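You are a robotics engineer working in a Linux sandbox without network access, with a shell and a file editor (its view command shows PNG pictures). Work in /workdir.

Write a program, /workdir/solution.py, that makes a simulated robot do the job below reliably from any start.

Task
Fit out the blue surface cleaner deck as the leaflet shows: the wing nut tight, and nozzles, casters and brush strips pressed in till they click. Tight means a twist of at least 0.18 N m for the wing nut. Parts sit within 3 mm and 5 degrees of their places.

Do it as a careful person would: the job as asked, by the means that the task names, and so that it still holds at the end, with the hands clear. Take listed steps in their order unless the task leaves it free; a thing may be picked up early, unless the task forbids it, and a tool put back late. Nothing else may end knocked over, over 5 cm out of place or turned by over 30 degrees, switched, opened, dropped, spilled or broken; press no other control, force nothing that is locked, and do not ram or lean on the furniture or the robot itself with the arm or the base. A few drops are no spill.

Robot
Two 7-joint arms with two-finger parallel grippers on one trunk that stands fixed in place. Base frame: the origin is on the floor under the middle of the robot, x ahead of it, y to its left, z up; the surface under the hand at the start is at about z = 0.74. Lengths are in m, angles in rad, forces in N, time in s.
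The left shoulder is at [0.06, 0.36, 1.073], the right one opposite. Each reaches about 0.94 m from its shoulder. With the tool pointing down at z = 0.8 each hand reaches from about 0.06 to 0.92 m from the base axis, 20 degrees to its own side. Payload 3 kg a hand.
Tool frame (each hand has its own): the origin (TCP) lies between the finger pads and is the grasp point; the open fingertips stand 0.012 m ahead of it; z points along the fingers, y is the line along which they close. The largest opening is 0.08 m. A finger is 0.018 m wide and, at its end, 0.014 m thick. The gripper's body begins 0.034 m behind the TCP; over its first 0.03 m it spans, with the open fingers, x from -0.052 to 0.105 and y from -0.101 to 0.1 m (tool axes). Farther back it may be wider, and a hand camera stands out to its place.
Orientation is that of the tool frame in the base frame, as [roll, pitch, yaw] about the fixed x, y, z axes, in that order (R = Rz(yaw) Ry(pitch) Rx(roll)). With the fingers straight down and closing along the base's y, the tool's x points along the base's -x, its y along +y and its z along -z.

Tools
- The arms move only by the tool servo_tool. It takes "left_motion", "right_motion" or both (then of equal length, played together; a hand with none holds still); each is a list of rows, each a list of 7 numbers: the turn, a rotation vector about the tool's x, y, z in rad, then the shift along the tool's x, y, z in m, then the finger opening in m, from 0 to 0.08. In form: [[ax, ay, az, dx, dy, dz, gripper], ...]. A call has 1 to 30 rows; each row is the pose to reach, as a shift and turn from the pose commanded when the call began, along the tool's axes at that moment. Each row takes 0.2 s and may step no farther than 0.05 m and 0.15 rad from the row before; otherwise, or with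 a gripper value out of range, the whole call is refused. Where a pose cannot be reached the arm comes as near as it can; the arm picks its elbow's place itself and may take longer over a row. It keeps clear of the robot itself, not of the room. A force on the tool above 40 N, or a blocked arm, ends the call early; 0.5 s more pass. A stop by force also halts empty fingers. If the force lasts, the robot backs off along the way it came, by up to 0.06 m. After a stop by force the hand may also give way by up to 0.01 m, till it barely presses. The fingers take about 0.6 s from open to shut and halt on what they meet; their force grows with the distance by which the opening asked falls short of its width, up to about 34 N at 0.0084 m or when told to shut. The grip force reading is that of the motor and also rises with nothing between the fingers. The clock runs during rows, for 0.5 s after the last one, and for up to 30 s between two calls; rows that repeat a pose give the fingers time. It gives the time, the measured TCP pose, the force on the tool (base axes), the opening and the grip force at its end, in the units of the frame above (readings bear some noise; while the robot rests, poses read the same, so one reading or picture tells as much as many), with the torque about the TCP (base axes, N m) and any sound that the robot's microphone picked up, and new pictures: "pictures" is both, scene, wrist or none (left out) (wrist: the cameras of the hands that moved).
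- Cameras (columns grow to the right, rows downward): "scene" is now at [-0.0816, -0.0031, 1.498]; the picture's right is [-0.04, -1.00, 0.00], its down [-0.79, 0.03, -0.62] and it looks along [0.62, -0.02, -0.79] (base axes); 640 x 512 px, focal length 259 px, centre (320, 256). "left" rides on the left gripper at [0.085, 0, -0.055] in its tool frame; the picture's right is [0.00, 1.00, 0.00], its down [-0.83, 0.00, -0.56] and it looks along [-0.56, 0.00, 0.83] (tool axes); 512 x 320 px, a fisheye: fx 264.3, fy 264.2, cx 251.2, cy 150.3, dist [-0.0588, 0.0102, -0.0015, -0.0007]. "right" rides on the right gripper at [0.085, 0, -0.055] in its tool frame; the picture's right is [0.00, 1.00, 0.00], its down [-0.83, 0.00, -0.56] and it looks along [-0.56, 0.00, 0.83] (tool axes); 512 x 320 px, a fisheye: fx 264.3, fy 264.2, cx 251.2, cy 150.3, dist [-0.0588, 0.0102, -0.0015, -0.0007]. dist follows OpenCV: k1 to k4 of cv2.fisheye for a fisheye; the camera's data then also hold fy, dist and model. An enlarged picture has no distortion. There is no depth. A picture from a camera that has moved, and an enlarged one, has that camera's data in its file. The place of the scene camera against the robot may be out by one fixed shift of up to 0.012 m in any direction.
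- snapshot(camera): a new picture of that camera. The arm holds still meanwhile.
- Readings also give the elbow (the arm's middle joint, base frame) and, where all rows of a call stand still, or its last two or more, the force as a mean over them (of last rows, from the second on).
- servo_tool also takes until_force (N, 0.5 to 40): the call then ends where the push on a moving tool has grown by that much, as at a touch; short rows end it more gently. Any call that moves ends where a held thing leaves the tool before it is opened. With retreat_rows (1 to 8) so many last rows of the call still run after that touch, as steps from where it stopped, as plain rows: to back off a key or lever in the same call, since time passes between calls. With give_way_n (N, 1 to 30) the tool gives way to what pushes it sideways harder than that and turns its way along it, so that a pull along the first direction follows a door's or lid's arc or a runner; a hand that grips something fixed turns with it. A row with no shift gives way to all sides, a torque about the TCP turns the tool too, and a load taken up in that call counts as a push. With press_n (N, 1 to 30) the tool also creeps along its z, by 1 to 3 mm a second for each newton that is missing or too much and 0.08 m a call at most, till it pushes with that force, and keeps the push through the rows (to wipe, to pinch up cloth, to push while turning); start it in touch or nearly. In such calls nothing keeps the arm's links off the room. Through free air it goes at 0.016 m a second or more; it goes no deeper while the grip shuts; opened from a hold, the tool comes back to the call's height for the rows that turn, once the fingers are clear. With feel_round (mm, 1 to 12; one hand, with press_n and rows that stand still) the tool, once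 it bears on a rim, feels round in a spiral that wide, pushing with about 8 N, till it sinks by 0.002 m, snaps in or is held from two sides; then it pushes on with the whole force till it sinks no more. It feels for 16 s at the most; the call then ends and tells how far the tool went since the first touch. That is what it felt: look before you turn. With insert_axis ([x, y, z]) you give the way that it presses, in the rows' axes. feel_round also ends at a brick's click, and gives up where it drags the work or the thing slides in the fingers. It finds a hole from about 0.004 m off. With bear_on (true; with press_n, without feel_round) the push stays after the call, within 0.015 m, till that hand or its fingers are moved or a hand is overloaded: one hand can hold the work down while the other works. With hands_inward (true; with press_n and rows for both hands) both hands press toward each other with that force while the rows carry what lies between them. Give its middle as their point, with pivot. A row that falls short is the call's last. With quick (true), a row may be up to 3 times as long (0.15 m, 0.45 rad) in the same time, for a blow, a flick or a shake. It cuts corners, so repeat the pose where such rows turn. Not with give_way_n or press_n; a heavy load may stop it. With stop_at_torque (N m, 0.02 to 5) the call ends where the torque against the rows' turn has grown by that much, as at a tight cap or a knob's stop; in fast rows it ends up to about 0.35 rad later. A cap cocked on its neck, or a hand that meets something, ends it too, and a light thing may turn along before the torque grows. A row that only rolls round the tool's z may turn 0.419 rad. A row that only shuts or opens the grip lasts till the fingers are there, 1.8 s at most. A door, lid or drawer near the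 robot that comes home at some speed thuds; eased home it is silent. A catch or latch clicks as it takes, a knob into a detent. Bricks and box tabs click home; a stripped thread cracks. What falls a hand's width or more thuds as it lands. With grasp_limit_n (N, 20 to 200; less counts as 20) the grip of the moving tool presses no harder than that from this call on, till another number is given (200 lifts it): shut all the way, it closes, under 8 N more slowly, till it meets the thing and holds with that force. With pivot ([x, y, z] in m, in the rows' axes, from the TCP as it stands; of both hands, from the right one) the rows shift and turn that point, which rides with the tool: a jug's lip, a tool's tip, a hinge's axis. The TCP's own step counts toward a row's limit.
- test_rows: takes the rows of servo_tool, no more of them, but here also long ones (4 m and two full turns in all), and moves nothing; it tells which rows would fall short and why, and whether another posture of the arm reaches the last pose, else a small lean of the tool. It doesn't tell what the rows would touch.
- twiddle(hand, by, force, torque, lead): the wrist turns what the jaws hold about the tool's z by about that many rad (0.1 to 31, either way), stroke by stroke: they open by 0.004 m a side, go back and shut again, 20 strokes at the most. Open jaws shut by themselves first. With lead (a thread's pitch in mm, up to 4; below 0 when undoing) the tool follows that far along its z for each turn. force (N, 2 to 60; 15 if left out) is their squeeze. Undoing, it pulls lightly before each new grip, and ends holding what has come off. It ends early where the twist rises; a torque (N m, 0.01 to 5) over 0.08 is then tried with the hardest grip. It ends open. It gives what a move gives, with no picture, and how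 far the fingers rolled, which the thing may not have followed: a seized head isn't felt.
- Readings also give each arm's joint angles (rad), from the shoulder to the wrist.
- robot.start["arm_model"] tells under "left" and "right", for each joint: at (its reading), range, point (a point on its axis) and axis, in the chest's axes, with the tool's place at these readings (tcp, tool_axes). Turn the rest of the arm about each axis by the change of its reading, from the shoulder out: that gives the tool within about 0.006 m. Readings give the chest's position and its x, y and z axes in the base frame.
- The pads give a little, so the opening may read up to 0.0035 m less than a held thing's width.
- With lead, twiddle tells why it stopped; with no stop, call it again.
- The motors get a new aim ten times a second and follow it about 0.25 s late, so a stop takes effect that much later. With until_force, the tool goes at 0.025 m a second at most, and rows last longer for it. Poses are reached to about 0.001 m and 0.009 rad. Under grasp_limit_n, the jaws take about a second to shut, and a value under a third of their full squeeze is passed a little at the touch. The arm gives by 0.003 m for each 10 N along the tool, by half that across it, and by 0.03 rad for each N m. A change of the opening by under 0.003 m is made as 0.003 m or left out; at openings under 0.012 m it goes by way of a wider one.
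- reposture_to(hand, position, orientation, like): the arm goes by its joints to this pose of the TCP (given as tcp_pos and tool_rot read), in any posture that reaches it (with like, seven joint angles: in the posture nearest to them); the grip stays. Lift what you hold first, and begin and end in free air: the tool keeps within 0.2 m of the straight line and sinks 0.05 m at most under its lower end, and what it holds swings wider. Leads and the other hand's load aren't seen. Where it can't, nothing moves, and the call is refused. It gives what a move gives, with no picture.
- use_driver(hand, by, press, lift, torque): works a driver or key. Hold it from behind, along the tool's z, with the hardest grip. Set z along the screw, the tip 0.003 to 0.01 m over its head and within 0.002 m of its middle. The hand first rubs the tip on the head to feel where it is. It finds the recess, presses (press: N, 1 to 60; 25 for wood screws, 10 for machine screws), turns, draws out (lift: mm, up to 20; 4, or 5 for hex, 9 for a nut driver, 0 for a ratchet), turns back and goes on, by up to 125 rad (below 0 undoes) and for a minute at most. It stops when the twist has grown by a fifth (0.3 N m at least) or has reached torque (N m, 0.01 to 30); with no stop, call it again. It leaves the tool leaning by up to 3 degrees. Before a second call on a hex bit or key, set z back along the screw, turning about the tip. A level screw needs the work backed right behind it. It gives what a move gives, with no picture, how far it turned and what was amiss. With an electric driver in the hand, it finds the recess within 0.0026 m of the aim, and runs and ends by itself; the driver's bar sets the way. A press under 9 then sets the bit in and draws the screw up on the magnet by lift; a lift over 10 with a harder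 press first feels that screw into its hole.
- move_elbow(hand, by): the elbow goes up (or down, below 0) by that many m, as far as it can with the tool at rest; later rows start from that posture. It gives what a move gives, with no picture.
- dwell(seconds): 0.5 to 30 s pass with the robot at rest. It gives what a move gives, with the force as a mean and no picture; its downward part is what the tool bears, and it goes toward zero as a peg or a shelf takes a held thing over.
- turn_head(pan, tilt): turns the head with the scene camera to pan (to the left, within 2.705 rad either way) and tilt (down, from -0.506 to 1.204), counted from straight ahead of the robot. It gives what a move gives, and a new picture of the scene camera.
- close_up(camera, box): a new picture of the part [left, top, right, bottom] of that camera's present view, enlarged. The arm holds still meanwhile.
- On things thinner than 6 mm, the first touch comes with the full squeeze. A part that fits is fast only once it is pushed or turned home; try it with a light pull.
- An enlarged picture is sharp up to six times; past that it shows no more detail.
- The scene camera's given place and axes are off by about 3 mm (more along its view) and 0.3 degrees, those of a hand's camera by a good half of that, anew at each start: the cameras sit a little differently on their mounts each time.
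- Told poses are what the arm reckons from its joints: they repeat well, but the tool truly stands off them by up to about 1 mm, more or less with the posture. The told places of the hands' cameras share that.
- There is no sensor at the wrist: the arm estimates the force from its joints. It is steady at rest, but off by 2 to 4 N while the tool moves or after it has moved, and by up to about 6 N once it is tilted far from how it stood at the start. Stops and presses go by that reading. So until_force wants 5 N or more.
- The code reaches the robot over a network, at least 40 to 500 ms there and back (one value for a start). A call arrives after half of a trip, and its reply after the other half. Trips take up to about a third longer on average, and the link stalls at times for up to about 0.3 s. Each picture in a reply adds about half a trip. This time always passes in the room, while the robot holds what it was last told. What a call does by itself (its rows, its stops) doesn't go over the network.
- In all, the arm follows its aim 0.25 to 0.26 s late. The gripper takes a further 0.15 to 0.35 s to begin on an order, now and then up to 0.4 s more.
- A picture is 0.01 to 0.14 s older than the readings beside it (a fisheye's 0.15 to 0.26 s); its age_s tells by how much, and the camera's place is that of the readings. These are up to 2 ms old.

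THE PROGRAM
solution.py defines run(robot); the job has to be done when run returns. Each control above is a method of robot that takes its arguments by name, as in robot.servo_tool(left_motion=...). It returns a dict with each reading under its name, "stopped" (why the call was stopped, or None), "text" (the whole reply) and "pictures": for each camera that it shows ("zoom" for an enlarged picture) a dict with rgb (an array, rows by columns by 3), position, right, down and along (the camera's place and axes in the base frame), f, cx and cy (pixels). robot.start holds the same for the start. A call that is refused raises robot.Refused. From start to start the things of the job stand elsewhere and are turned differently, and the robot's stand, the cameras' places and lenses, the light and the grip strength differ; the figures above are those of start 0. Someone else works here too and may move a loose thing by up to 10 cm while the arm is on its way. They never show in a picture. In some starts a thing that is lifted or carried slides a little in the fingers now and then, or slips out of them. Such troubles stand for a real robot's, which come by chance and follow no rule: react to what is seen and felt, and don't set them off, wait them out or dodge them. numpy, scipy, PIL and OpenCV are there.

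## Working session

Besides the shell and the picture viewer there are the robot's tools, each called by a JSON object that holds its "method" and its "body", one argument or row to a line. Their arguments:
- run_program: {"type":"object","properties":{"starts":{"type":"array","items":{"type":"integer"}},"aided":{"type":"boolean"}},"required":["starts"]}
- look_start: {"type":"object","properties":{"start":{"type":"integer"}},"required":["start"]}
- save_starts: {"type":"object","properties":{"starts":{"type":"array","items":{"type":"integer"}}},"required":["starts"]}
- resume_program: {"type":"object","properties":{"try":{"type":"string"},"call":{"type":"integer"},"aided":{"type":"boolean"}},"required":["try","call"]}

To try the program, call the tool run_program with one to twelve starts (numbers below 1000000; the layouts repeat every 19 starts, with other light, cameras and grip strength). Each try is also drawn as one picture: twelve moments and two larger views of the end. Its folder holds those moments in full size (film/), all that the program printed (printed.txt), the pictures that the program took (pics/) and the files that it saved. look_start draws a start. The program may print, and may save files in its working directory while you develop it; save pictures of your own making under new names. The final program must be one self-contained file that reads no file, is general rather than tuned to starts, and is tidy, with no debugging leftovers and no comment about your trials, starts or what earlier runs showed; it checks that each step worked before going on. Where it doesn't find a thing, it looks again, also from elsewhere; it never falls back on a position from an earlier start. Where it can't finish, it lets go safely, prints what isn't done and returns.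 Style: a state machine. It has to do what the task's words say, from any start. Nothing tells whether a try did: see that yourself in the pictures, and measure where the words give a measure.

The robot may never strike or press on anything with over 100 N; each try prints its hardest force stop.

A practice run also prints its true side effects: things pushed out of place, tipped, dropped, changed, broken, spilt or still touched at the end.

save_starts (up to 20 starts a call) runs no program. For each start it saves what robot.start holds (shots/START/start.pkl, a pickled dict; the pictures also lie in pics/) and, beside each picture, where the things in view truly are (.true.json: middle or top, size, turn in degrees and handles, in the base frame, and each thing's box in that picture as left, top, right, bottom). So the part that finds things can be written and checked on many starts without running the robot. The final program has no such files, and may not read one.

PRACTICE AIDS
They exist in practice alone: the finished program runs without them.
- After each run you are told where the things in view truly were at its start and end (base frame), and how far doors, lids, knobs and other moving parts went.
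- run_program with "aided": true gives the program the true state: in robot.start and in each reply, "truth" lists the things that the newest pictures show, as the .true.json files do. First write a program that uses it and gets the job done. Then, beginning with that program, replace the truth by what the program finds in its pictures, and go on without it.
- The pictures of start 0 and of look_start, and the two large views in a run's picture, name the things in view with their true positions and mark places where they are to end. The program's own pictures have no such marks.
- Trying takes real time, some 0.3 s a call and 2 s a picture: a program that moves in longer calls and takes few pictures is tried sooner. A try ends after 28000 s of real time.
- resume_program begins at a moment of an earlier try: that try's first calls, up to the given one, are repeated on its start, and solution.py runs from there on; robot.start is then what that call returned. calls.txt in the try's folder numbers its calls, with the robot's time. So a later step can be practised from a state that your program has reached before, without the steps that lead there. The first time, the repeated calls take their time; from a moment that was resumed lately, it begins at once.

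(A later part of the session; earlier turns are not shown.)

{"method": "run_program", "body": {
  "starts": [50,51,52,53]
}}

```text
start 50: the program ran to its end; ended at 1687 s after 785 calls; force stops 0; side effects: none; picture: runs/059_start50/film.png
truly, at the start (base frame, m): ball bearing middle [0.389, -0.02, 0.744], turned 101.0 degrees; spray bar middle [0.491, -0.448, 0.749], turned 20.0 degrees; wing nut middle [0.328, -0.258, 0.747], turned -130.0 degrees; cleaner nozzle middle [0.593, -0.246, 0.75], turned -83.0 degrees; cleaner nozzle middle [0.703, -0.367, 0.75], turned 93.0 degrees; stem caster middle [0.393, -0.281, 0.753], turned 112.0 degrees; stem caster middle [0.388, -0.351, 0.753], turned -78.0 degrees; stem caster middle [0.695, -0.265, 0.753], turned 38.0 degrees; stem caster middle [0.312, -0.182, 0.753], turned -57.0 degrees; brush strip middle [0.518, 0.117, 0.758], turned 1.0 degrees; brush strip middle [0.51, 0.188, 0.758], turned 0.0 degrees; brush strip middle [0.553, 0.267, 0.758], turned 16.0 degrees; brush strip middle [0.544, 0.379, 0.758], turned -166.0 degrees; cleaner deck middle [0.515, -0.07, 0.79], turned -90.0 degrees; parts block middle [0.545, -0.325, 0.751], turned -90.0 degrees; leaflet middle [0.83, 0.001, 0.873], turned -93.0 degrees
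truly, at the end (base frame, m): ball bearing middle [0.515, -0.07, 0.796], turned 141.0 degrees; spray bar middle [0.515, -0.07, 0.81], turned 90.0 degrees; wing nut middle [0.515, -0.07, 0.827], turned 45.0 degrees; cleaner nozzle middle [0.515, -0.162, 0.821], turned 159.0 degrees; cleaner nozzle middle [0.515, 0.022, 0.82], turned 38.0 degrees; stem caster middle [0.632, -0.192, 0.82], turned -90.0 degrees; stem caster middle [0.633, 0.042, 0.82], turned -90.0 degrees; stem caster middle [0.398, 0.043, 0.82], turned -91.0 degrees; stem caster middle [0.397, -0.192, 0.82], turned -89.0 degrees; brush strip middle [0.404, -0.07, 0.827], turned 89.0 degrees; brush strip middle [0.515, 0.041, 0.827], turned -1.0 degrees; brush strip middle [0.515, -0.18, 0.827], turned 179.0 degrees; brush strip middle [0.626, -0.07, 0.827], turned -90.0 degrees; pressure knob middle [0.54, 0.63, 0.825], turned -90.0 degrees; scrap tray middle [0.51, 0.83, 0.753], turned -90.0 degrees; new piston middle [0.48, 0.465, 0.772], turned -90.0 degrees
pick: the bearing has slipped out of the right hand
bearing fitted
bar fitted
nut fitted
pick: the nozzle is not where it was
hand_over: the nozzle has slid in the fingers
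nozzle fitted
nozzle fitted
pick: the caster has slipped out of the right hand
caster fitted
caster fitted
caster fitted
pick: the caster has slipped out of the right hand
caster fitted
strip fitted
strip fitted
pick: the strip has slipped out of the left hand
pick: the strip lies otherwise than it seemed
strip fitted
strip fitted
all parts are fitted

start 51: the program ran to its end; ended at 1299 s after 662 calls; force stops 0; side effects: none; picture: runs/059_start51/film.png
truly, at the start (base frame, m): ball bearing middle [0.623, -0.448, 0.744], turned -123.0 degrees; spray bar middle [0.58, -0.395, 0.749], turned 0.0 degrees; cleaner nozzle middle [0.565, -0.187, 0.75], turned -88.0 degrees; cleaner nozzle middle [0.4, -0.21, 0.75], turned 151.0 degrees; stem caster middle [0.512, -0.464, 0.753], turned 63.0 degrees; stem caster middle [0.507, -0.362, 0.753], turned 89.0 degrees; stem caster middle [0.776, -0.27, 0.753], turned 19.0 degrees; stem caster middle [0.42, -0.301, 0.753], turned -137.0 degrees; brush strip middle [0.53, 0.166, 0.758], turned 2.0 degrees; brush strip middle [0.56, 0.238, 0.758], turned 0.0 degrees; brush strip middle [0.523, 0.316, 0.758], turned 14.0 degrees; brush strip middle [0.634, 0.418, 0.758], turned 178.0 degrees; cleaner deck middle [0.565, -0.02, 0.79], turned -90.0 degrees; parts block middle [0.595, -0.275, 0.751], turned -90.0 degrees; leaflet middle [0.878, 0.06, 0.873], turned -89.0 degrees
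truly, at the end (base frame, m): ball bearing middle [0.565, -0.02, 0.796], turned -139.0 degrees; spray bar middle [0.565, -0.02, 0.81], turned 90.0 degrees; wing nut middle [0.565, -0.02, 0.827], turned 16.0 degrees; cleaner nozzle middle [0.565, 0.072, 0.821], turned -78.0 degrees; cleaner nozzle middle [0.566, -0.112, 0.82], turned 74.0 degrees; stem caster middle [0.447, -0.142, 0.82], turned -90.0 degrees; stem caster middle [0.448, 0.093, 0.82], turned -90.0 degrees; stem caster middle [0.682, -0.142, 0.82], turned -89.0 degrees; stem caster middle [0.683, 0.092, 0.82], turned -89.0 degrees; brush strip middle [0.454, -0.02, 0.827], turned 90.0 degrees; brush strip middle [0.565, -0.131, 0.827], turned -180.0 degrees; brush strip middle [0.565, 0.091, 0.827], turned 0.0 degrees; brush strip middle [0.676, -0.02, 0.827], turned -90.0 degrees; pressure knob middle [0.59, 0.68, 0.825], turned -90.0 degrees; ceramic plunger middle [0.251, -0.94, 0.76], turned -180.0 degrees; new piston middle [0.53, 0.515, 0.772], turned -90.0 degrees
bearing fitted
bar fitted
pick: the nut lies otherwise than it seemed
nut fitted
pick: the nozzle is not where it was
nozzle fitted
nozzle fitted
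caster fitted
caster fitted
caster fitted
hand_over: the caster has slid in the fingers
caster fitted
strip fitted
strip fitted
strip fitted
strip fitted
all parts are fitted

start 52: the program ran to its end; ended at 1339 s after 657 calls; force stops 0; side effects: none; picture: runs/059_start52/film.png
truly, at the start (base frame, m): ball bearing middle [0.328, -0.219, 0.744], turned 43.0 degrees; spray bar middle [0.578, -0.397, 0.749], turned 178.0 degrees; wing nut middle [0.428, -0.381, 0.747], turned -82.0 degrees; cleaner nozzle middle [0.274, 0.056, 0.75], turned -89.0 degrees; cleaner nozzle middle [0.273, -0.22, 0.75], turned 57.0 degrees; stem caster middle [0.334, -0.312, 0.753], turned -43.0 degrees; stem caster middle [0.655, -0.342, 0.753], turned -106.0 degrees; stem caster middle [0.619, -0.258, 0.753], turned 134.0 degrees; stem caster middle [0.442, -0.458, 0.753], turned 78.0 degrees; brush strip middle [0.443, 0.178, 0.758], turned -179.0 degrees; brush strip middle [0.46, 0.238, 0.758], turned 0.0 degrees; brush strip middle [0.46, 0.288, 0.758], turned 0.0 degrees; brush strip middle [0.46, 0.37, 0.758], turned 21.0 degrees; parts block middle [0.495, -0.275, 0.751], turned -90.0 degrees; cleaner deck middle [0.465, -0.02, 0.79], turned -90.0 degrees; leaflet middle [0.755, 0.059, 0.873], turned -83.0 degrees
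truly, at the end (base frame, m): ball bearing middle [0.465, -0.02, 0.796], turned -106.0 degrees; spray bar middle [0.465, -0.02, 0.81], turned -90.0 degrees; wing nut middle [0.465, -0.02, 0.827], turned -14.0 degrees; cleaner nozzle middle [0.465, 0.072, 0.821], turned 29.0 degrees; cleaner nozzle middle [0.465, -0.112, 0.82], turned -90.0 degrees; stem caster middle [0.582, -0.142, 0.82], turned -90.0 degrees; stem caster middle [0.583, 0.092, 0.82], turned -90.0 degrees; stem caster middle [0.347, -0.142, 0.82], turned -90.0 degrees; stem caster middle [0.348, 0.093, 0.82], turned -90.0 degrees; brush strip middle [0.354, -0.02, 0.827], turned 89.0 degrees; brush strip middle [0.576, -0.02, 0.827], turned -90.0 degrees; brush strip middle [0.465, 0.091, 0.827], turned -1.0 degrees; brush strip middle [0.465, -0.13, 0.827], turned 180.0 degrees; pressure knob middle [0.49, 0.68, 0.825], turned -90.0 degrees; new piston middle [0.43, 0.515, 0.772], turned -90.0 degrees; piston collar middle [0.43, 0.515, 0.747], turned -90.0 degrees
bearing fitted
bar fitted
nut fitted
nozzle fitted
nozzle fitted
caster fitted
caster fitted
caster fitted
pick: the right arm finds no clear way
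caster fitted
pick: the strip has slipped out of the right hand
seat: the strip has slid in the fingers
strip fitted
strip fitted
strip fitted
strip fitted
all parts are fitted

start 53: the program ran to its end; ended at 1656 s after 724 calls; force stops 0; side effects: none; picture: runs/059_start53/film.png
truly, at the start (base frame, m): ball bearing middle [0.389, -0.043, 0.744], turned -73.0 degrees; spray bar middle [0.469, -0.505, 0.749], turned 125.0 degrees; wing nut middle [0.741, -0.189, 0.747], turned -111.0 degrees; cleaner nozzle middle [0.383, -0.338, 0.75], turned 37.0 degrees; cleaner nozzle middle [0.387, -0.124, 0.75], turned 132.0 degrees; stem caster middle [0.445, -0.195, 0.753], turned -123.0 degrees; stem caster middle [0.781, -0.311, 0.753], turned 74.0 degrees; stem caster middle [0.424, -0.254, 0.753], turned -155.0 degrees; stem caster middle [0.61, -0.393, 0.753], turned -22.0 degrees; brush strip middle [0.559, 0.168, 0.758], turned -8.0 degrees; brush strip middle [0.56, 0.238, 0.758], turned 0.0 degrees; brush strip middle [0.56, 0.288, 0.758], turned 0.0 degrees; brush strip middle [0.644, 0.41, 0.758], turned 5.0 degrees; parts block middle [0.595, -0.275, 0.751], turned -90.0 degrees; cleaner deck middle [0.565, -0.02, 0.79], turned -90.0 degrees; new piston middle [0.53, 0.515, 0.772], turned -90.0 degrees
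truly, at the end (base frame, m): ball bearing middle [0.565, -0.02, 0.796], turned -89.0 degrees; spray bar middle [0.565, -0.02, 0.81], turned 90.0 degrees; wing nut middle [0.565, -0.02, 0.827], turned -40.0 degrees; cleaner nozzle middle [0.566, 0.072, 0.82], turned 15.0 degrees; cleaner nozzle middle [0.565, -0.112, 0.82], turned -73.0 degrees; stem caster middle [0.448, -0.143, 0.82], turned -90.0 degrees; stem caster middle [0.682, 0.093, 0.82], turned -90.0 degrees; stem caster middle [0.683, -0.142, 0.82], turned -90.0 degrees; stem caster middle [0.448, 0.092, 0.82], turned -90.0 degrees; brush strip middle [0.455, -0.02, 0.827], turned 91.0 degrees; brush strip middle [0.565, 0.09, 0.827], turned 0.0 degrees; brush strip middle [0.565, -0.131, 0.827], turned -179.0 degrees; brush strip middle [0.676, -0.02, 0.827], turned -89.0 degrees; pressure knob middle [0.59, 0.68, 0.825], turned -90.0 degrees; ceramic plunger middle [0.251, -0.94, 0.76], turned -180.0 degrees; new piston middle [0.53, 0.515, 0.772], turned -90.0 degrees
bearing fitted
bar fitted
nut fitted
nozzle fitted
nozzle fitted
caster fitted
caster fitted
caster fitted
caster fitted
strip fitted
strip fitted
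pick: the strip is not where it was
strip fitted
pick: the strip is not where it was
strip fitted
all parts are fitted
```

```bash
cd /workdir; cat build.py; python build.py; wc solution.py; sed -n 1,245p dev/p1_geom.py
```

```text
"""build.py            -> clean solution; build.py log [stop=state] [resume=path/sNNNN_state.pkl] [file.py]"""
import glob,sys,os,zlib,base64
text=''.join(open(p).read() for p in sorted(glob.glob('/workdir/dev/p[0-9]*.py')))
for a in sys.argv[1:]:
    if a=='log': text+=open('/workdir/dev/log.py').read()
    elif a.startswith('stop='): text+='\nSTOP=%r\n'%(tuple(a[5:].split(',')),)
    elif a.startswith('resume='):
        b=os.path.basename(a[7:]); text+='\nRESUME=%r\n'%((int(b[1:5]),b[6:-4].rstrip('2'),base64.b64encode(zlib.compress(open(a[7:],'rb').read())).decode()),)
    else: text+=open('/workdir/dev/'+a).read()
compile(text,'solution.py','exec'); open('/workdir/solution.py','w').write(text)
  2778  17545 146054 solution.py
"""Fits out the surface cleaner deck as its leaflet shows.

Order: bearing, spray bar, wing nut, two nozzles, four casters, four brush strips.
Things are found by colour and placed by fitting their shapes to the edges in
enlarged hand camera pictures.  A planner picks grips that clear the bench, and
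stands lying parts upright by passing them from one hand to the other.  The job
itself is the state machine in the class Job at the end of the file.

Lengths are in m, except in the drawings of the shapes, which are in mm.
"""
import functools
import itertools

import cv2
import numpy as np
from scipy.spatial import ConvexHull, cKDTree
from scipy.spatial.distance import cdist
from scipy.spatial.transform import Rotation

MM = 0.001
DEG = np.pi / 180
X, Y, Z = np.eye(3)
TABLE = 0.74
HANDS = ("right", "left")
OTHER = {"left": "right", "right": "left"}


# ---------------------------------------------------------------- poses

def frame(rot=None, pos=(0, 0, 0)):
    pose = np.eye(4)
    if rot is not None:
        pose[:3, :3] = rot
    pose[:3, 3] = pos
    return pose


def shift(x=0.0, y=0.0, z=0.0):
    return frame(None, (x, y, z))


def turn(axis, angle):
    return frame(cv2.Rodrigues(np.asarray(axis, float) * angle)[0])


def turn_about(point, rotvec):
    rot = cv2.Rodrigues(np.asarray(rotvec, float))[0]
    return frame(rot, point - rot @ point)


def inverse(pose):
    out = np.zeros_like(pose)
    rot = np.swapaxes(pose[..., :3, :3], -1, -2)
    out[..., :3, :3] = rot
    out[..., :3, 3] = -(rot @ pose[..., :3, 3:])[..., 0]
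    out[..., 3, 3] = 1
    return out


def carry(pose, points):
    return np.asarray(points) @ pose[:3, :3].T + pose[:3, 3]


def rotvec_of(pose):
    return Rotation.from_matrix(pose[..., :3, :3]).as_rotvec()


def yaw_of(pose):
    return np.arctan2(pose[1, 0], pose[0, 0])


def norm(v):
    return np.linalg.norm(v, axis=-1)


def unit(v):
    v = np.asarray(v, float)
    return v / np.maximum(norm(v), 1e-12)[..., None]


def heading(angle):
    return np.array([np.cos(angle), np.sin(angle), 0.0])


def angle_between(a, b):
    return np.arccos(np.clip(np.sum(unit(a) * unit(b), axis=-1), -1, 1))


def swing(a, b):
    """The shortest turn that takes direction a to direction b."""
    axis = np.cross(a, b)
    if norm(axis) < 1e-9:
        axis = np.cross(a, X if abs(a[0]) < 0.9 else Y)
    return turn(unit(axis), angle_between(a, b))


def gap_between(a, b):
    """Distance and angle between two poses."""
    return norm(a[:3, 3] - b[:3, 3]), norm(rotvec_of(inverse(a) @ b))


def alike(a, b):
    distance, angle = gap_between(a, b)
    return distance < 0.012 and angle < 10 * DEG


def blend(a, b, share):
    pose = a @ turn(rotvec_of(inverse(a) @ b), share)
    pose[:3, 3] = a[:3, 3] + share * (b[:3, 3] - a[:3, 3])
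    return pose


def thin_out(points, spacing):
    """One of the points for each cube of that size."""
    return points[np.unique(np.floor(points / spacing).astype(int), axis=0, return_index=True)[1]]


DOWN = frame(np.diag([-1.0, 1.0, -1.0]))


# ---------------------------------------------------------------- shapes

def lathe(profile, sides=36):
    """Corners of a turned solid about z; the profile lists (radius, z)."""
    angles = (np.arange(sides) + 0.5) * 2 * np.pi / sides
    return np.array([[r * np.cos(a), r * np.sin(a), z] for r, z in profile for a in angles])


def cuboid(xs, ys, zs):
    return np.array([[x, y, z] for x in xs for y in ys for z in zs], float)


def plate(outline, ys):
    """Corners of a flat solid; the outline lists (x, z)."""
    return np.array([[x, y, z] for x, z in outline for y in ys], float)


def line(start, end, normal, dark=(0, 0, 0)):
    """A straight edge on a face with that normal; dark points to its darker side, where that is known."""
    return [np.array([start, end, normal, dark], float)]


def arc(radius, z, normal=(0, 1), dark=(0, 0), span=(0, 2 * np.pi), pieces=36):
    """An edge round z; normal and dark are given as (outward, upward)."""
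    angles = np.linspace(*span, pieces + 1)
    lines = []
    for a, b in zip(angles, angles[1:]):
        axes = np.array([heading((a + b) / 2), Z])
        lines += line(radius * heading(a) + z * Z, radius * heading(b) + z * Z, normal @ axes, dark @ axes)
    return lines


def moved(pose, lines):
    return [np.vstack([carry(pose, rows[:2]), rows[2:] @ pose[:3, :3].T]) for rows in lines]


class Solid:
    """A convex piece of a thing.  Drawn pieces give edges to fit; painted ones bear the thing's colour."""

    def __init__(self, corners, painted=False, drawn=True, hides=True):
        self.hull = ConvexHull(np.asarray(corners, float) * MM)
        self.corners = self.hull.points[self.hull.vertices]
        self.planes = np.unique(np.round(self.hull.equations, 7), axis=0)
        self.painted, self.drawn, self.hides = painted, drawn, hides

    def holds(self, points, depth):
        return (points @ self.planes[:, :3].T + self.planes[:, 3]).max(axis=1) < -depth

    def edges(self):
        hull = self.hull
        for i, neighbours in enumerate(hull.neighbors):
            for k, j in enumerate(neighbours):
                a, b = hull.equations[i, :3], hull.equations[j, :3]
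                if i < j and a @ b < 0.9999:
                    p, q = hull.points[np.delete(hull.simplices[i], k)]
                    yield p, q, a, b

    def skin(self, spacing):
        points = []
        for a, b, c in self.hull.points[self.hull.simplices]:
            n = int(max(norm(b - a), norm(c - a), norm(c - b)) / spacing) + 1
            i, j = np.nonzero(np.add.outer(np.arange(n + 1), np.arange(n + 1)) <= n)
            points.append(a + np.outer(i / n, b - a) + np.outer(j / n, c - a))
        return np.concatenate(points)

    def blocks(self, points, eye):
        """Which points this solid hides from the eye."""
        height = points @ self.planes[:, :3].T + self.planes[:, 3] + 0.15 * MM
        climb = (eye @ self.planes[:, :3].T + self.planes[:, 3]) - height
        with np.errstate(divide="ignore", invalid="ignore"):
            crossing = -height / climb
        enter = np.where(climb < 0, crossing, 0).max(axis=1)
        leave = np.where(climb > 0, crossing, 1).min(axis=1)
        return np.maximum(enter, 0) < np.minimum(leave, 1)


class Screen:
    """Solids that hide what lies behind them."""

    def __init__(self, solids):
        self.solids, self.hiders = solids, [solid for solid in solids if solid.hides]
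        self.middles = np.array([solid.corners.mean(axis=0) for solid in self.hiders]).reshape(-1, 3)
        self.radii = np.array([norm(solid.corners - middle).max() for solid, middle in zip(self.hiders, self.middles)])

    def hidden(self, points, eye):
        blocked, ahead = np.zeros(len(points), bool), self.middles - eye
        crossed = np.sum(ahead ** 2, axis=1) - (unit(points - eye) @ ahead.T) ** 2 < self.radii ** 2
        for solid, near in zip(self.hiders, crossed.T):
            if near.any():
                blocked[near] |= solid.blocks(points[near], eye)
        return blocked


class Shape(Screen):
    """A rigid thing: convex solids, further lines that show on it, a cloud of surface points and spots of paint."""

    def __init__(self, solids, lines=(), step=1.0, spacing=2.5, bulk=None, paint=()):
        super().__init__(solids)
        edges = [(p, q, a, b, np.zeros(3), a @ b < 0.93) for s in solids if s.drawn for p, q, a, b in s.edges()]
        edges += [(p * MM, q * MM, n, n, dark, True) for p, q, n, dark in lines]
        rows = []
        for p, q, a, b, dark, crease in edges:
            count = max(1, round(norm(q - p) / (step * MM)))
            for share in (np.arange(count) + 0.5) / count:
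                rows.append([*(p + share * (q - p)), *unit(q - p), *a, *b, *dark, crease, norm(q - p) / count])
        rows = np.array(rows).reshape(-1, 17)
        for solid in self.hiders:
            rows = rows[~solid.holds(rows[:, :3], 0.2 * MM)]
        self.points, self.along, self.face_a, self.face_b, self.dark = np.split(rows[:, :15], 5, axis=1)
        self.crease, self.weight = rows[:, 15] > 0, rows[:, 16] / (step * MM)
        bulk = bulk or solids
        self.corners = np.concatenate([s.corners for s in bulk])
        self.cloud = thin_out(np.concatenate([s.skin(spacing * MM * 0.7) for s in bulk]), spacing * MM)
        self.centre = (self.corners.min(axis=0) + self.corners.max(axis=0)) / 2
        self.radius = norm(self.corners - self.centre).max()
        paint = [np.reshape(paint, (-1, 3)) * MM] + [s.skin(self.radius / 16) for s in solids if s.painted]
        self.paint = thin_out(np.concatenate(paint), self.radius / 12)
        self.paint = self.paint[::len(self.paint) // 250 + 1]

    def visible(self, eye):
        """Numbers of the edge samples that show from an eye in the shape's own frame."""
        sight = eye - self.points
        a, b = np.sum(sight * self.face_a, axis=1) > 0, np.sum(sight * self.face_b, axis=1) > 0
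        shown = np.nonzero((a != b) | (a & self.crease))[0]
        return shown[~self.hidden(self.points[shown], eye)]
```

```bash
cd /workdir; sed -n 1,160p dev/p3_fit.py; sed -n '/def tumble/,/def spill/p' dev/p3_more.py | tail -n +11; sed -n 125,160p dev/p6_room.py
```

```text
# ---------------------------------------------------------------- pictures

# Ranges of hue, saturation and lightness; the bench has lightness 1.
COLOURS = {"red": ((-20, 10), (0.33, 1), (0.3, 9)), "green": ((100, 160), (0.47, 1), (0.25, 9)),
           "brass": ((35, 64), (0.56, 1), (0.4, 9)), "wood": ((12, 44), (0.16, 0.68), (0.5, 9)),
           "blue": ((205, 240), (0.4, 1), (0.3, 9)), "black": ((0, 360), (0, 0.45), (0, 0.6)),
           "white": ((0, 360), (0, 0.3), (1.25, 9))}


def camera_pose(picture):
    axes = np.array([picture["right"], picture["down"], picture["along"]], float).T
    return frame(Rotation.from_matrix(axes).as_matrix(), picture["position"])


class View:
    """A picture without distortion, with its camera's pose and the things that hide parts of it."""

    def __init__(self, picture, pose, screens=()):
        self.rgb = np.asarray(picture["rgb"])
        self.f = picture["f"]
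        self.middle = np.array([picture["cx"], picture["cy"]]) - 0.5
        self.size = np.array(self.rgb.shape[1::-1])
        self.pose, self.eye = pose, pose[:3, 3]
        self.screens, self.known = list(screens), []
        self.slopes = {}

    def project(self, points):
        local = (np.asarray(points) - self.eye) @ self.pose[:3, :3]
        return self.middle + self.f * local[..., :2] / np.maximum(local[..., 2:], 1e-3)

    def on_level(self, pixels, z):
        """Where the rays through these pixels meet a level plane."""
        flat = (np.asarray(pixels, float) - self.middle) / self.f
        rays = np.concatenate([flat, np.ones_like(flat[..., :1])], axis=-1) @ self.pose[:3, :3].T
        return self.eye + rays * ((z - self.eye[2]) / np.minimum(rays[..., 2:], -1e-3))

    def shows(self, points, owner=None):
        """Which points are in the picture and hidden by nothing, leaving aside the shape that they belong to."""
        pixels = self.project(points)
        shown = np.all((pixels >= 2) & (pixels <= self.size - 3), axis=-1)
        for shape, pose in self.screens:
            if shape is not owner:
                back = inverse(pose)
                shown[shown] = ~shape.hidden(carry(back, points[shown]), carry(back, self.eye))
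        return shown

    def scale(self, point):
        """Pixels to the metre at that point."""
        return self.f / max(norm(point - self.eye), 0.02)

    def masks(self):
        """For each colour, where the picture has it.  Colours are judged against the grey of the bench."""
        soft = cv2.GaussianBlur(self.rgb.astype(np.float32), (0, 0), 0.7) + 1
        width, height = self.size // 5
        inner = soft[height:-height, width:-width]
        plain = inner[(np.ptp(inner, axis=2) < 0.2 * inner.max(axis=2)) & (inner.max(axis=2) > 50)]
        grey = np.median(plain, axis=0) if len(plain) > 2000 else np.float32(110)
        hue, depth, light = cv2.split(cv2.cvtColor(soft / grey, cv2.COLOR_RGB2HSV))
        masks = {colour: ((hue - hues[0]) % 360 <= hues[1] - hues[0]) & (depth >= depths[0]) & (depth <= depths[1])
                 & (light >= lights[0]) & (light <= lights[1]) for colour, (hues, depths, lights) in COLOURS.items()}
        widest = int(min(0.055 * self.scale(self.on_level(self.size / 2, TABLE)), 250))
        masks["black"] &= light < 0.58 * cv2.morphologyEx(light, cv2.MORPH_CLOSE, np.ones((widest, widest)))
        masks["bright"] = masks["white"] & (light > 1.3 * cv2.morphologyEx(light, cv2.MORPH_OPEN, np.ones((widest, widest))))
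        return masks

    def without_blue(self):
        """The view with all that is blue painted over in plain grey; whatever is dark in it counts as black."""
        red, _, blue = cv2.split(cv2.GaussianBlur(self.rgb.astype(np.float32), (0, 0), 1))
        cover = np.clip(((blue - red) / (blue + red + 20) - 0.12) / 0.18, 0, 1)[..., None]
        cx, cy = self.middle + 0.5
        view = View({"rgb": self.rgb * (1 - cover) + 130 * cover, "f": self.f, "cx": cx, "cy": cy}, self.pose, self.screens)
        view.masks = {"black": view.rgb.max(axis=2) < 90}
        return view

    def outline(self, shape, pose, grow=0.0):
        """The pixels that a thing covers."""
        mask = np.zeros(self.size[::-1], np.uint8)
        for solid in shape.solids:
            corners = carry(pose, solid.corners)
            if ((corners - self.eye) @ self.pose[:3, 2]).min() > 0.01:
                cv2.fillConvexPoly(mask, cv2.convexHull(np.round(self.project(corners)).astype(np.int32)), 1)
        return cv2.distanceTransform(1 - mask, cv2.DIST_L2, 3) <= grow * self.scale(self.on_level(self.size / 2, TABLE))

    def covered(self, shape):
        """The pixels of the things of that shape which are known already."""
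        return np.any([self.outline(shape, pose, 3 * MM) for other, pose in self.known if other is shape], axis=0)

    def blobs(self, colour, z, skip=False):
        """The patches of a colour, large ones first: the middle pixel of each, and its area at about that height."""
        mask = (self.masks[colour] & ~np.asarray(skip)).astype(np.uint8)
        _, _, stats, middles = cv2.connectedComponentsWithStats(cv2.morphologyEx(mask, cv2.MORPH_CLOSE, np.ones((3, 3))))
        return [(middle, count / self.scale(self.on_level(middle, z)) ** 2)
                for middle, count in sorted(zip(middles[1:], stats[1:, 4]), key=lambda blob: -blob[1]) if count > 5]

    def slope(self, blur):
        """The picture's slopes along its columns and rows, at about that blur."""
        level = int(np.clip(round(2 * np.log2(max(blur, 0.7))), -1, 7))
        if level not in self.slopes:
            sigma = 2 ** (level / 2)
            soft = cv2.GaussianBlur(self.rgb.astype(np.float32), (0, 0), sigma)
            gain = np.hypot(sigma, 1.0) * 2.5 / 8
            self.slopes[level] = [cv2.Sobel(soft, cv2.CV_32F, *d) * gain for d in ((1, 0), (0, 1))]
        return self.slopes[level]


def sample(image, pixels):
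    pixels = pixels.astype(np.float32)
    return cv2.remap(image, pixels[..., 0], pixels[..., 1], cv2.INTER_LINEAR, borderMode=cv2.BORDER_REPLICATE)


class Match:
    """The picture's edges next to the edges of a shape at a pose."""

    def __init__(self, shape, pose, view, reach):
        shown = shape.visible(carry(inverse(pose), view.eye))
        self.whole = shape.weight[shown].sum()
        shown = shown[view.shows(carry(pose, shape.points[shown]), shape)]
        self.view, self.local, self.shown = view, shape.points[shown], shape.weight[shown].sum()
        scale = view.scale(carry(pose, shape.centre))
        points = carry(pose, self.local)
        pixels = view.project(points)
        along, dark = (view.project(points + way[shown] @ pose[:3, :3].T * 1e-4) - pixels
                       for way in (shape.along, shape.dark))
        self.share = shape.weight[shown] * np.minimum(norm(along) / 1e-4 / scale, 1)
        along = unit(along)
        self.across = along[:, ::-1] * [1, -1]
        self.span = max(reach * scale, 2.0)
        self.edge, self.clear = pixels, np.zeros(len(pixels))
        if len(pixels):
            self.search(pixels, along, np.sign(np.sum(dark * self.across, axis=1)))

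    def search(self, pixels, along, dark_side):
        steps = np.linspace(-1, 1, 21) * self.span
        probes = pixels[:, None] + steps[None, :, None] * self.across[:, None]
        dx, dy = (sample(s, probes) for s in self.view.slope(self.span / 7))
        square, aslant = (dx * d[:, 0, None, None] + dy * d[:, 1, None, None] for d in (self.across, along))
        square, aslant = norm(square) * (square.sum(axis=2) * dark_side[:, None] <= 0), norm(aslant)
        rise = square[:, 1:-1]
        peak = (rise >= square[:, :-2]) & (rise > square[:, 2:]) & (rise > 9) & (rise > 1.6 * aslant[:, 1:-1])
        merit = peak * rise / (rise + 40) * np.exp(-0.5 * (steps[1:-1] / (0.6 * self.span)) ** 2)
        rows, best = np.arange(len(pixels)), merit.argmax(axis=1) + 1
        before, at, after = (square[rows, best + k] for k in (-1, 0, 1))
        between = np.clip(0.5 * (before - after) / np.minimum(before - 2 * at + after, -1e-6), -0.5, 0.5)
        self.edge = pixels + (steps[best] + between * (steps[1] - steps[0]))[:, None] * self.across
        self.clear = (merit.max(axis=1) > 0) * at / (at + 20)

    def misses(self, pose):
        return np.sum((self.edge - self.view.project(carry(pose, self.local))) * self.across, axis=1)

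    def equations(self, pose, centre):
        """Normal equations for a small turn about the centre and a shift."""
        points, rot = carry(pose, self.local), self.view.pose[:3, :3]
        local = (points - self.view.eye) @ rot
        depth = local[:, 2:]
        pull = np.hstack([self.across, -np.sum(self.across * local[:, :2], axis=1, keepdims=True) / depth])
        pull = pull * self.view.f / depth @ rot.T
        rows, miss = np.hstack([np.cross(points - centre, pull), pull]), self.misses(pose)
        if len(clues) < 2:
            return []

        def misfit(rots, middles):
            points, total = paint @ np.swapaxes(rots, 1, 2) + middles[:, None], 0
            for view, far, targets, scale in clues:
                pixels = view.project(points)
                apart = cdist(targets, pixels.reshape(-1, 2)).reshape(len(targets), len(rots), -1).min(axis=2) / scale
                total = total + look_up(far, 0, pixels).mean(axis=1) + np.clip(apart, 1.5 * self.grain, 0.02).mean(axis=0)
            return total + 3 * np.maximum(TABLE - points[..., 2].min(axis=1), 0)

        rots = Rotation.random(3000 * len(seeds), chance).as_matrix()
        middles = np.concatenate(seeds) - spun(rots, chance.choice(paint, len(rots)))
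        misfits = misfit(rots, middles)
        for spread in np.geomspace(0.012, 0.0008, 120):
            best = np.argsort(misfits)[:max(int(0.86 * len(rots)), 100)]
            rots, middles, misfits = rots[best], middles[best], misfits[best]
            turns, shifts = spread * chance.standard_normal((2, len(rots), 3)) * chance.random((2, len(rots), 1))
            trial = Rotation.from_rotvec(1.5 * turns / norm(paint).max()).as_matrix() @ rots, middles + shifts
            misses = misfit(*trial)
            better = misses < misfits
            rots[better], middles[better], misfits[better] = trial[0][better], trial[1][better], misses[better]
        return [frame(rots[k], middles[k] - rots[k] @ middle) for k in np.argsort(misfits)]

    def anyhow(self, views, strange, possible):
        """The best fit of the thing in any possible pose to views from several sides."""
        shape, guesses, fits = self.shape, self.tumble(views, strange), []
        if guesses and shape.radius < 0.06:
            middle, steps = carry(guesses[0], shape.paint.mean(axis=0)), self.grain * np.arange(-1.5, 2) * 1.3
            poses = [turn_about(middle, rotvec) @ guesses[0] for rotvec in Rotation.random(2500, 0).as_rotvec()]
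            poses = self.ranked(views, poses, cuboid(steps, steps, steps), 1.5 * self.grain, False)
            guesses = guesses[:30] + list(itertools.islice(filter(possible, poses), 70))
        leeway = [0.3 if shape.radius < 0.06 else 0.1] * 3 + [4 * MM] * 3
        for count, reaches in ((100, (4, 2.5, 1.5)), (30, (4, 2.5, 1.5)), (12, (2.5, 1.5, 1))):
            fits = [Fit(shape, guess, views, leeway, reaches) for guess in guesses[:count]]
            for fit in fits:
                paint = np.median([self.paint_share(fit.pose, view)[0] for view in views])
                fit.merit = fit.score * min(0.4 + paint, 1) * np.sqrt(fit.seen)
            fits = sorted((fit for fit in fits if possible(fit.pose)), key=lambda fit: -fit.merit)
            guesses = [fit.pose for fit in fits]
        return fits[0] if fits else None

    def spill(self, pose, view):
        self.pose, self.spot, self.width, self.cost, self.fitting, self.lean = pose, spot, width, cost, fitting, lean

    def moved_to(self, pose):
        return Grip(pose, self.spot, self.width, self.cost, self.fitting, self.lean)

    def leaning(self, angle):
        """The grip with the hand's back leant outward by that angle from a strip's curve."""
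        pose = turn_about(self.spot, (angle - self.lean) * unit(np.cross(Z, self.spot))) @ self.pose
        return Grip(pose, self.spot, self.width, self.cost + 4 * (angle - self.lean), False, angle)

    @property
    def awkwardness(self):
        """What speaks against fitting the part with this grip."""
        return self.cost + 2 * (tilt_of(self.pose) / (30 * DEG)) ** 2


def grips_at(spot, closings, width, cost, fitting=False, low=-99, high=99, step=15):
    """Grips that close on the spot along these lines, from all sides, with the pads between low and high in z."""
    grips = []
    for closing in closings:
        first = -Z if abs(closing[2]) < 0.9 else X
        first = unit(first - closing * (first @ closing))
        for pitch in np.arange(0, 360, step) * DEG:
            along = spins(closing, pitch) @ first
            for across in (closing, -closing):
                rot = np.column_stack([np.cross(across, along), across, along])
                heights = PAD @ rot[2] / MM
                tcp = np.array([*spot[:2], np.clip(spot[2], low - heights.min(), high - heights.max())])
                grips.append(Grip(frame(rot, tcp * MM), np.array(spot) * MM, width * MM, cost,
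                                  fitting and along[2] < -0.65))
    return grips


def all_round(count):
    return [heading(k * np.pi / count) for k in range(count)]
```

```bash
cd /workdir; python build.py; grep -nE "open\(|pickle|imwrite|truth|log\(" solution.py | head; awk 'length>135' solution.py | wc -l; (for i in $(seq 1 100); do echo "$(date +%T) $(free -m | awk '/Mem/{print $3}') $(ps -eo rss,pcpu,comm --sort=-rss | sed -n 2,4p | awk '{printf "%d/%s ", $1/1024,$2}')"; sleep 45; done > /tmp/mem.txt 2>&1 &)
```

```text
0
```

{"method": "run_program", "body": {
  "starts": [500,501,502,503,504,505]
}}

```text
start 500: the program ran to its end; ended at 1664 s after 610 calls; force stops 0; side effects: none; picture: runs/060_start500/film.png
truly, at the start (base frame, m): ball bearing middle [0.478, -0.12, 0.744], turned -83.0 degrees; spray bar middle [0.623, -0.471, 0.749], turned 62.0 degrees; wing nut middle [0.516, -0.214, 0.747], turned 178.0 degrees; cleaner nozzle middle [0.852, -0.247, 0.75], turned 119.0 degrees; cleaner nozzle middle [0.519, -0.364, 0.75], turned -137.0 degrees; stem caster middle [0.547, -0.307, 0.753], turned -81.0 degrees; stem caster middle [0.522, -0.434, 0.753], turned -11.0 degrees; stem caster middle [0.662, -0.353, 0.753], turned 85.0 degrees; stem caster middle [0.69, -0.197, 0.753], turned -123.0 degrees; brush strip middle [0.714, 0.161, 0.758], turned 2.0 degrees; brush strip middle [0.677, 0.232, 0.758], turned 3.0 degrees; brush strip middle [0.635, 0.31, 0.758], turned -1.0 degrees; brush strip middle [0.702, 0.407, 0.758], turned -168.0 degrees; parts block middle [0.695, -0.275, 0.751], turned -90.0 degrees; cleaner deck middle [0.665, -0.02, 0.79], turned -90.0 degrees; leaflet middle [0.934, 0.084,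 0.873], turned -91.0 degrees
truly, at the end (base frame, m): ball bearing middle [0.665, -0.02, 0.796], turned 111.0 degrees; spray bar middle [0.665, -0.019, 0.81], turned 90.0 degrees; wing nut middle [0.665, -0.019, 0.827], turned 10.0 degrees; cleaner nozzle middle [0.665, -0.111, 0.82], turned 30.0 degrees; cleaner nozzle middle [0.665, 0.073, 0.821], turned 167.0 degrees; stem caster middle [0.782, -0.142, 0.82], turned -90.0 degrees; stem caster middle [0.782, 0.093, 0.82], turned -90.0 degrees; stem caster middle [0.547, -0.142, 0.82], turned -90.0 degrees; stem caster middle [0.547, 0.093, 0.82], turned -89.0 degrees; brush strip middle [0.554, -0.019, 0.827], turned 90.0 degrees; brush strip middle [0.665, -0.13, 0.827], turned 180.0 degrees; brush strip middle [0.665, 0.091, 0.827], turned 0.0 degrees; brush strip middle [0.775, -0.019, 0.827], turned -90.0 degrees; ceramic plunger middle [0.293, -0.94, 0.76], turned -180.0 degrees; ceramic plunger middle [0.351, -0.94, 0.76], turned -180.0 degrees; ceramic plunger middle [0.235, -0.94, 0.76], turned -180.0 degrees
bearing fitted
bar fitted
nut fitted
nozzle fitted
nozzle fitted
caster fitted
caster fitted
caster fitted
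caster fitted
strip fitted
strip fitted
strip fitted
strip fitted
all parts are fitted

start 501: the program ran to its end; ended at 1950 s after 774 calls; force stops 0; side effects: none; picture: runs/060_start501/film.png
truly, at the start (base frame, m): ball bearing middle [0.581, -0.378, 0.744], turned -90.0 degrees; spray bar middle [0.402, -0.455, 0.749], turned -157.0 degrees; wing nut middle [0.304, -0.188, 0.747], turned 30.0 degrees; cleaner nozzle middle [0.635, -0.291, 0.75], turned 117.0 degrees; cleaner nozzle middle [0.299, -0.252, 0.75], turned -172.0 degrees; stem caster middle [0.337, -0.323, 0.753], turned -86.0 degrees; stem caster middle [0.391, -0.204, 0.753], turned -63.0 degrees; stem caster middle [0.651, -0.084, 0.753], turned 89.0 degrees; stem caster middle [0.653, -0.223, 0.753], turned -66.0 degrees; brush strip middle [0.368, 0.175, 0.758], turned -12.0 degrees; brush strip middle [0.47, 0.438, 0.758], turned -11.0 degrees; brush strip middle [0.355, 0.26, 0.758], turned -2.0 degrees; brush strip middle [0.435, 0.351, 0.758], turned -7.0 degrees; parts block middle [0.495, -0.275, 0.751], turned -90.0 degrees; cleaner deck middle [0.465, -0.02, 0.79], turned -90.0 degrees; leaflet middle [0.817, 0.025, 0.873], turned -87.0 degrees
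truly, at the end (base frame, m): ball bearing middle [0.465, -0.02, 0.796], turned 30.0 degrees; spray bar middle [0.465, -0.02, 0.81], turned -90.0 degrees; wing nut middle [0.465, -0.02, 0.827], turned 171.0 degrees; cleaner nozzle middle [0.466, 0.072, 0.82], turned 150.0 degrees; cleaner nozzle middle [0.465, -0.112, 0.82], turned -166.0 degrees; stem caster middle [0.582, -0.142, 0.82], turned -90.0 degrees; stem caster middle [0.348, 0.093, 0.82], turned -90.0 degrees; stem caster middle [0.348, -0.142, 0.82], turned -90.0 degrees; stem caster middle [0.583, 0.092, 0.82], turned -90.0 degrees; brush strip middle [0.354, -0.02, 0.827], turned 90.0 degrees; brush strip middle [0.465, -0.131, 0.827], turned 180.0 degrees; brush strip middle [0.576, -0.02, 0.827], turned -90.0 degrees; brush strip middle [0.465, 0.091, 0.827], turned -1.0 degrees; pressure knob middle [0.49, 0.68, 0.825], turned -90.0 degrees; new piston middle [0.43, 0.515, 0.772], turned -90.0 degrees; piston collar middle [0.43, 0.515, 0.747], turned -90.0 degrees
bearing fitted
bar fitted
nut fitted
nozzle fitted
nozzle fitted
caster fitted
caster fitted
pick: the caster is not where it was
caster fitted
caster fitted
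strip fitted
strip fitted
strip fitted
pick: the left arm finds no clear way
seat: the strip has slid in the fingers
seat: the strip did not go home
seat: the strip has slid in the fingers
seat: the strip did not go home
strip fitted
all parts are fitted

start 502: the program ran to its end; ended at 1194 s after 600 calls; force stops 0; side effects: none; picture: runs/060_start502/film.png
truly, at the start (base frame, m): ball bearing middle [0.577, -0.212, 0.744], turned 34.0 degrees; spray bar middle [0.486, -0.471, 0.749], turned 150.0 degrees; wing nut middle [0.442, -0.1, 0.747], turned -35.0 degrees; cleaner nozzle middle [0.459, -0.256, 0.75], turned 42.0 degrees; cleaner nozzle middle [0.839, -0.403, 0.75], turned 74.0 degrees; stem caster middle [0.514, -0.36, 0.753], turned -179.0 degrees; stem caster middle [0.431, -0.372, 0.753], turned 88.0 degrees; stem caster middle [0.849, -0.305, 0.753], turned -32.0 degrees; stem caster middle [0.67, -0.433, 0.753], turned -85.0 degrees; brush strip middle [0.585, 0.128, 0.758], turned -3.0 degrees; brush strip middle [0.61, 0.188, 0.758], turned 0.0 degrees; brush strip middle [0.61, 0.238, 0.758], turned 0.0 degrees; brush strip middle [0.649, 0.361, 0.758], turned 0.0 degrees; parts block middle [0.645, -0.325, 0.751], turned -90.0 degrees; cleaner deck middle [0.615, -0.07, 0.79], turned -90.0 degrees; leaflet middle [0.947, 0.018, 0.873], turned -80.0 degrees
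truly, at the end (base frame, m): ball bearing middle [0.615, -0.07, 0.796], turned 154.0 degrees; spray bar middle [0.615, -0.07, 0.81], turned 90.0 degrees; wing nut middle [0.615, -0.07, 0.827], turned 54.0 degrees; cleaner nozzle middle [0.616, 0.022, 0.82], turned 149.0 degrees; cleaner nozzle middle [0.615, -0.162, 0.82], turned -104.0 degrees; stem caster middle [0.497, 0.042, 0.82], turned -90.0 degrees; stem caster middle [0.732, -0.192, 0.82], turned -89.0 degrees; stem caster middle [0.498, -0.192, 0.82], turned -89.0 degrees; stem caster middle [0.732, 0.043, 0.82], turned -89.0 degrees; brush strip middle [0.504, -0.07, 0.827], turned 90.0 degrees; brush strip middle [0.726, -0.07, 0.827], turned -91.0 degrees; brush strip middle [0.615, 0.041, 0.827], turned 0.0 degrees; brush strip middle [0.615, -0.181, 0.827], turned 180.0 degrees; pressure knob middle [0.64, 0.63, 0.825], turned -90.0 degrees; ceramic plunger middle [0.301, -0.99, 0.76], turned -180.0 degrees; ceramic plunger middle [0.243, -0.99, 0.76], turned -180.0 degrees
bearing fitted
bar fitted
pick: the nut lies otherwise than it seemed
nut fitted
nozzle fitted
nozzle fitted
hand_over: the caster has slid in the fingers
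caster fitted
caster fitted
pick: the caster lies otherwise than it seemed
caster fitted
caster fitted
strip fitted
strip fitted
strip fitted
strip fitted
all parts are fitted

start 503: the program ran to its end; ended at 1641 s after 627 calls; force stops 0; side effects: none; picture: runs/060_start503/film.png
truly, at the start (base frame, m): ball bearing middle [0.331, -0.091, 0.744], turned 106.0 degrees; spray bar middle [0.56, -0.383, 0.749], turned -2.0 degrees; wing nut middle [0.405, -0.261, 0.747], turned 89.0 degrees; cleaner nozzle middle [0.361, -0.239, 0.75], turned -69.0 degrees; cleaner nozzle middle [0.705, -0.327, 0.75], turned 41.0 degrees; stem caster middle [0.391, -0.402, 0.753], turned 170.0 degrees; stem caster middle [0.499, -0.187, 0.753], turned -81.0 degrees; stem caster middle [0.689, -0.218, 0.753], turned 15.0 degrees; stem caster middle [0.424, -0.194, 0.753], turned 100.0 degrees; brush strip middle [0.559, 0.173, 0.758], turned 5.0 degrees; brush strip middle [0.51, 0.238, 0.758], turned 0.0 degrees; brush strip middle [0.527, 0.318, 0.758], turned -7.0 degrees; brush strip middle [0.475, 0.404, 0.758], turned -180.0 degrees; parts block middle [0.545, -0.275, 0.751], turned -90.0 degrees; cleaner deck middle [0.515, -0.02, 0.79], turned -90.0 degrees; new piston middle [0.48, 0.515, 0.772], turned -90.0 degrees
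truly, at the end (base frame, m): ball bearing middle [0.515, -0.02, 0.796], turned 91.0 degrees; spray bar middle [0.515, -0.02, 0.81], turned -90.0 degrees; wing nut middle [0.514, -0.02, 0.827], turned 62.0 degrees; cleaner nozzle middle [0.515, -0.112, 0.82], turned -165.0 degrees; cleaner nozzle middle [0.515, 0.072, 0.82], turned -60.0 degrees; stem caster middle [0.632, 0.092, 0.82], turned -90.0 degrees; stem caster middle [0.397, -0.142, 0.82], turned -90.0 degrees; stem caster middle [0.397, 0.093, 0.82], turned -90.0 degrees; stem caster middle [0.632, -0.142, 0.82], turned -90.0 degrees; brush strip middle [0.404, -0.02, 0.827], turned 89.0 degrees; brush strip middle [0.514, -0.131, 0.827], turned -180.0 degrees; brush strip middle [0.625, -0.02, 0.827], turned -90.0 degrees; brush strip middle [0.515, 0.091, 0.827], turned 0.0 degrees; pressure knob middle [0.54, 0.68, 0.825], turned -90.0 degrees; new piston middle [0.48, 0.515, 0.772], turned -90.0 degrees; piston collar middle [0.48, 0.515, 0.747], turned -90.0 degrees
bearing fitted
bar fitted
pick: the right arm finds no clear way
nut fitted
nozzle fitted
nozzle fitted
caster fitted
caster fitted
caster fitted
caster fitted
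strip fitted
pick: the strip is not where it was
strip fitted
strip fitted
strip fitted
all parts are fitted

start 504: the program ran to its end; ended at 1579 s after 674 calls; force stops 0; side effects: none; picture: runs/060_start504/film.png
truly, at the start (base frame, m): ball bearing middle [0.695, -0.078, 0.744], turned -29.0 degrees; spray bar middle [0.618, -0.458, 0.749], turned 3.0 degrees; wing nut middle [0.381, -0.264, 0.747], turned -174.0 degrees; cleaner nozzle middle [0.677, -0.399, 0.75], turned -169.0 degrees; cleaner nozzle middle [0.389, -0.45, 0.75], turned 23.0 degrees; stem caster middle [0.695, -0.276, 0.753], turned -48.0 degrees; stem caster middle [0.385, -0.352, 0.753], turned 106.0 degrees; stem caster middle [0.521, -0.519, 0.753], turned -107.0 degrees; stem caster middle [0.521, -0.244, 0.753], turned -106.0 degrees; brush strip middle [0.4, 0.12, 0.758], turned 0.0 degrees; brush strip middle [0.443, 0.382, 0.758], turned 3.0 degrees; brush strip middle [0.616, 0.213, 0.758], turned -5.0 degrees; brush strip middle [0.531, 0.288, 0.758], turned -2.0 degrees; parts block middle [0.545, -0.325, 0.751], turned -90.0 degrees; cleaner deck middle [0.515, -0.07, 0.79], turned -90.0 degrees; new piston middle [0.48, 0.465, 0.772], turned -90.0 degrees
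truly, at the end (base frame, m): ball bearing middle [0.516, -0.07, 0.796], turned -59.0 degrees; spray bar middle [0.516, -0.07, 0.81], turned 90.0 degrees; wing nut middle [0.516, -0.07, 0.827], turned 52.0 degrees; cleaner nozzle middle [0.515, 0.022, 0.82], turned 162.0 degrees; cleaner nozzle middle [0.516, -0.162, 0.82], turned -134.0 degrees; stem caster middle [0.398, 0.043, 0.82], turned -90.0 degrees; stem caster middle [0.633, -0.192, 0.82], turned -89.0 degrees; stem caster middle [0.633, 0.043, 0.82], turned -90.0 degrees; stem caster middle [0.398, -0.192, 0.82], turned -90.0 degrees; brush strip middle [0.405, -0.07, 0.827], turned 90.0 degrees; brush strip middle [0.515, -0.181, 0.827], turned -180.0 degrees; brush strip middle [0.626, -0.07, 0.827], turned -89.0 degrees; brush strip middle [0.516, 0.041, 0.827], turned 0.0 degrees; pressure knob middle [0.54, 0.63, 0.825], turned -90.0 degrees; scrap tray middle [0.51, 0.83, 0.753], turned -90.0 degrees; new piston middle [0.48, 0.465, 0.772], turned -90.0 degrees
bearing fitted
bar fitted
nut fitted
nozzle fitted
nozzle fitted
pick: the caster has slipped out of the right hand
caster fitted
caster fitted
caster fitted
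lay_down: the caster has slipped out of the right hand
caster fitted
strip fitted
strip fitted
strip fitted
strip fitted
all parts are fitted

start 505: the program ran to its end; ended at 1278 s after 659 calls; force stops 1, the hardest at 40 N; side effects: none; picture: runs/060_start505/film.png
truly, at the start (base frame, m): ball bearing middle [0.44, -0.265, 0.744], turned 85.0 degrees; spray bar middle [0.648, -0.377, 0.749], turned 177.0 degrees; wing nut middle [0.395, -0.073, 0.747], turned 75.0 degrees; cleaner nozzle middle [0.737, -0.155, 0.75], turned 108.0 degrees; cleaner nozzle middle [0.441, -0.33, 0.75], turned 139.0 degrees; stem caster middle [0.822, -0.307, 0.753], turned -157.0 degrees; stem caster middle [0.653, -0.455, 0.753], turned 93.0 degrees; stem caster middle [0.767, -0.061, 0.753], turned -159.0 degrees; stem caster middle [0.484, -0.454, 0.753], turned -9.0 degrees; brush strip middle [0.468, 0.442, 0.758], turned -173.0 degrees; brush strip middle [0.505, 0.201, 0.758], turned -174.0 degrees; brush strip middle [0.547, 0.282, 0.758], turned 3.0 degrees; brush strip middle [0.481, 0.352, 0.758], turned 0.0 degrees; parts block middle [0.595, -0.275, 0.751], turned -90.0 degrees; cleaner deck middle [0.565, -0.02, 0.79], turned -90.0 degrees; new piston middle [0.53, 0.515, 0.772], turned -90.0 degrees
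truly, at the end (base frame, m): ball bearing middle [0.565, -0.02, 0.796], turned 60.0 degrees; spray bar middle [0.565, -0.019, 0.81], turned -90.0 degrees; wing nut middle [0.565, -0.02, 0.827], turned -40.0 degrees; cleaner nozzle middle [0.565, 0.073, 0.82], turned -178.0 degrees; cleaner nozzle middle [0.565, -0.111, 0.82], turned -150.0 degrees; stem caster middle [0.448, -0.142, 0.82], turned -89.0 degrees; stem caster middle [0.682, -0.142, 0.82], turned -90.0 degrees; stem caster middle [0.447, 0.093, 0.82], turned -90.0 degrees; stem caster middle [0.682, 0.093, 0.82], turned -90.0 degrees; brush strip middle [0.565, 0.091, 0.827], turned 0.0 degrees; brush strip middle [0.454, -0.02, 0.827], turned 90.0 degrees; brush strip middle [0.675, -0.02, 0.827], turned -89.0 degrees; brush strip middle [0.565, -0.13, 0.827], turned 180.0 degrees; pressure knob middle [0.59, 0.68, 0.825], turned -90.0 degrees; ceramic plunger middle [0.251, -0.94, 0.76], turned -180.0 degrees; new piston middle [0.53, 0.515, 0.772], turned -90.0 degrees
bearing fitted
bar fitted
nut fitted
nozzle fitted
pick: the nozzle has slipped out of the right hand
nozzle fitted
caster fitted
caster fitted
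caster fitted
caster fitted
strip fitted
strip fitted
strip fitted
strip fitted
all parts are fitted
```

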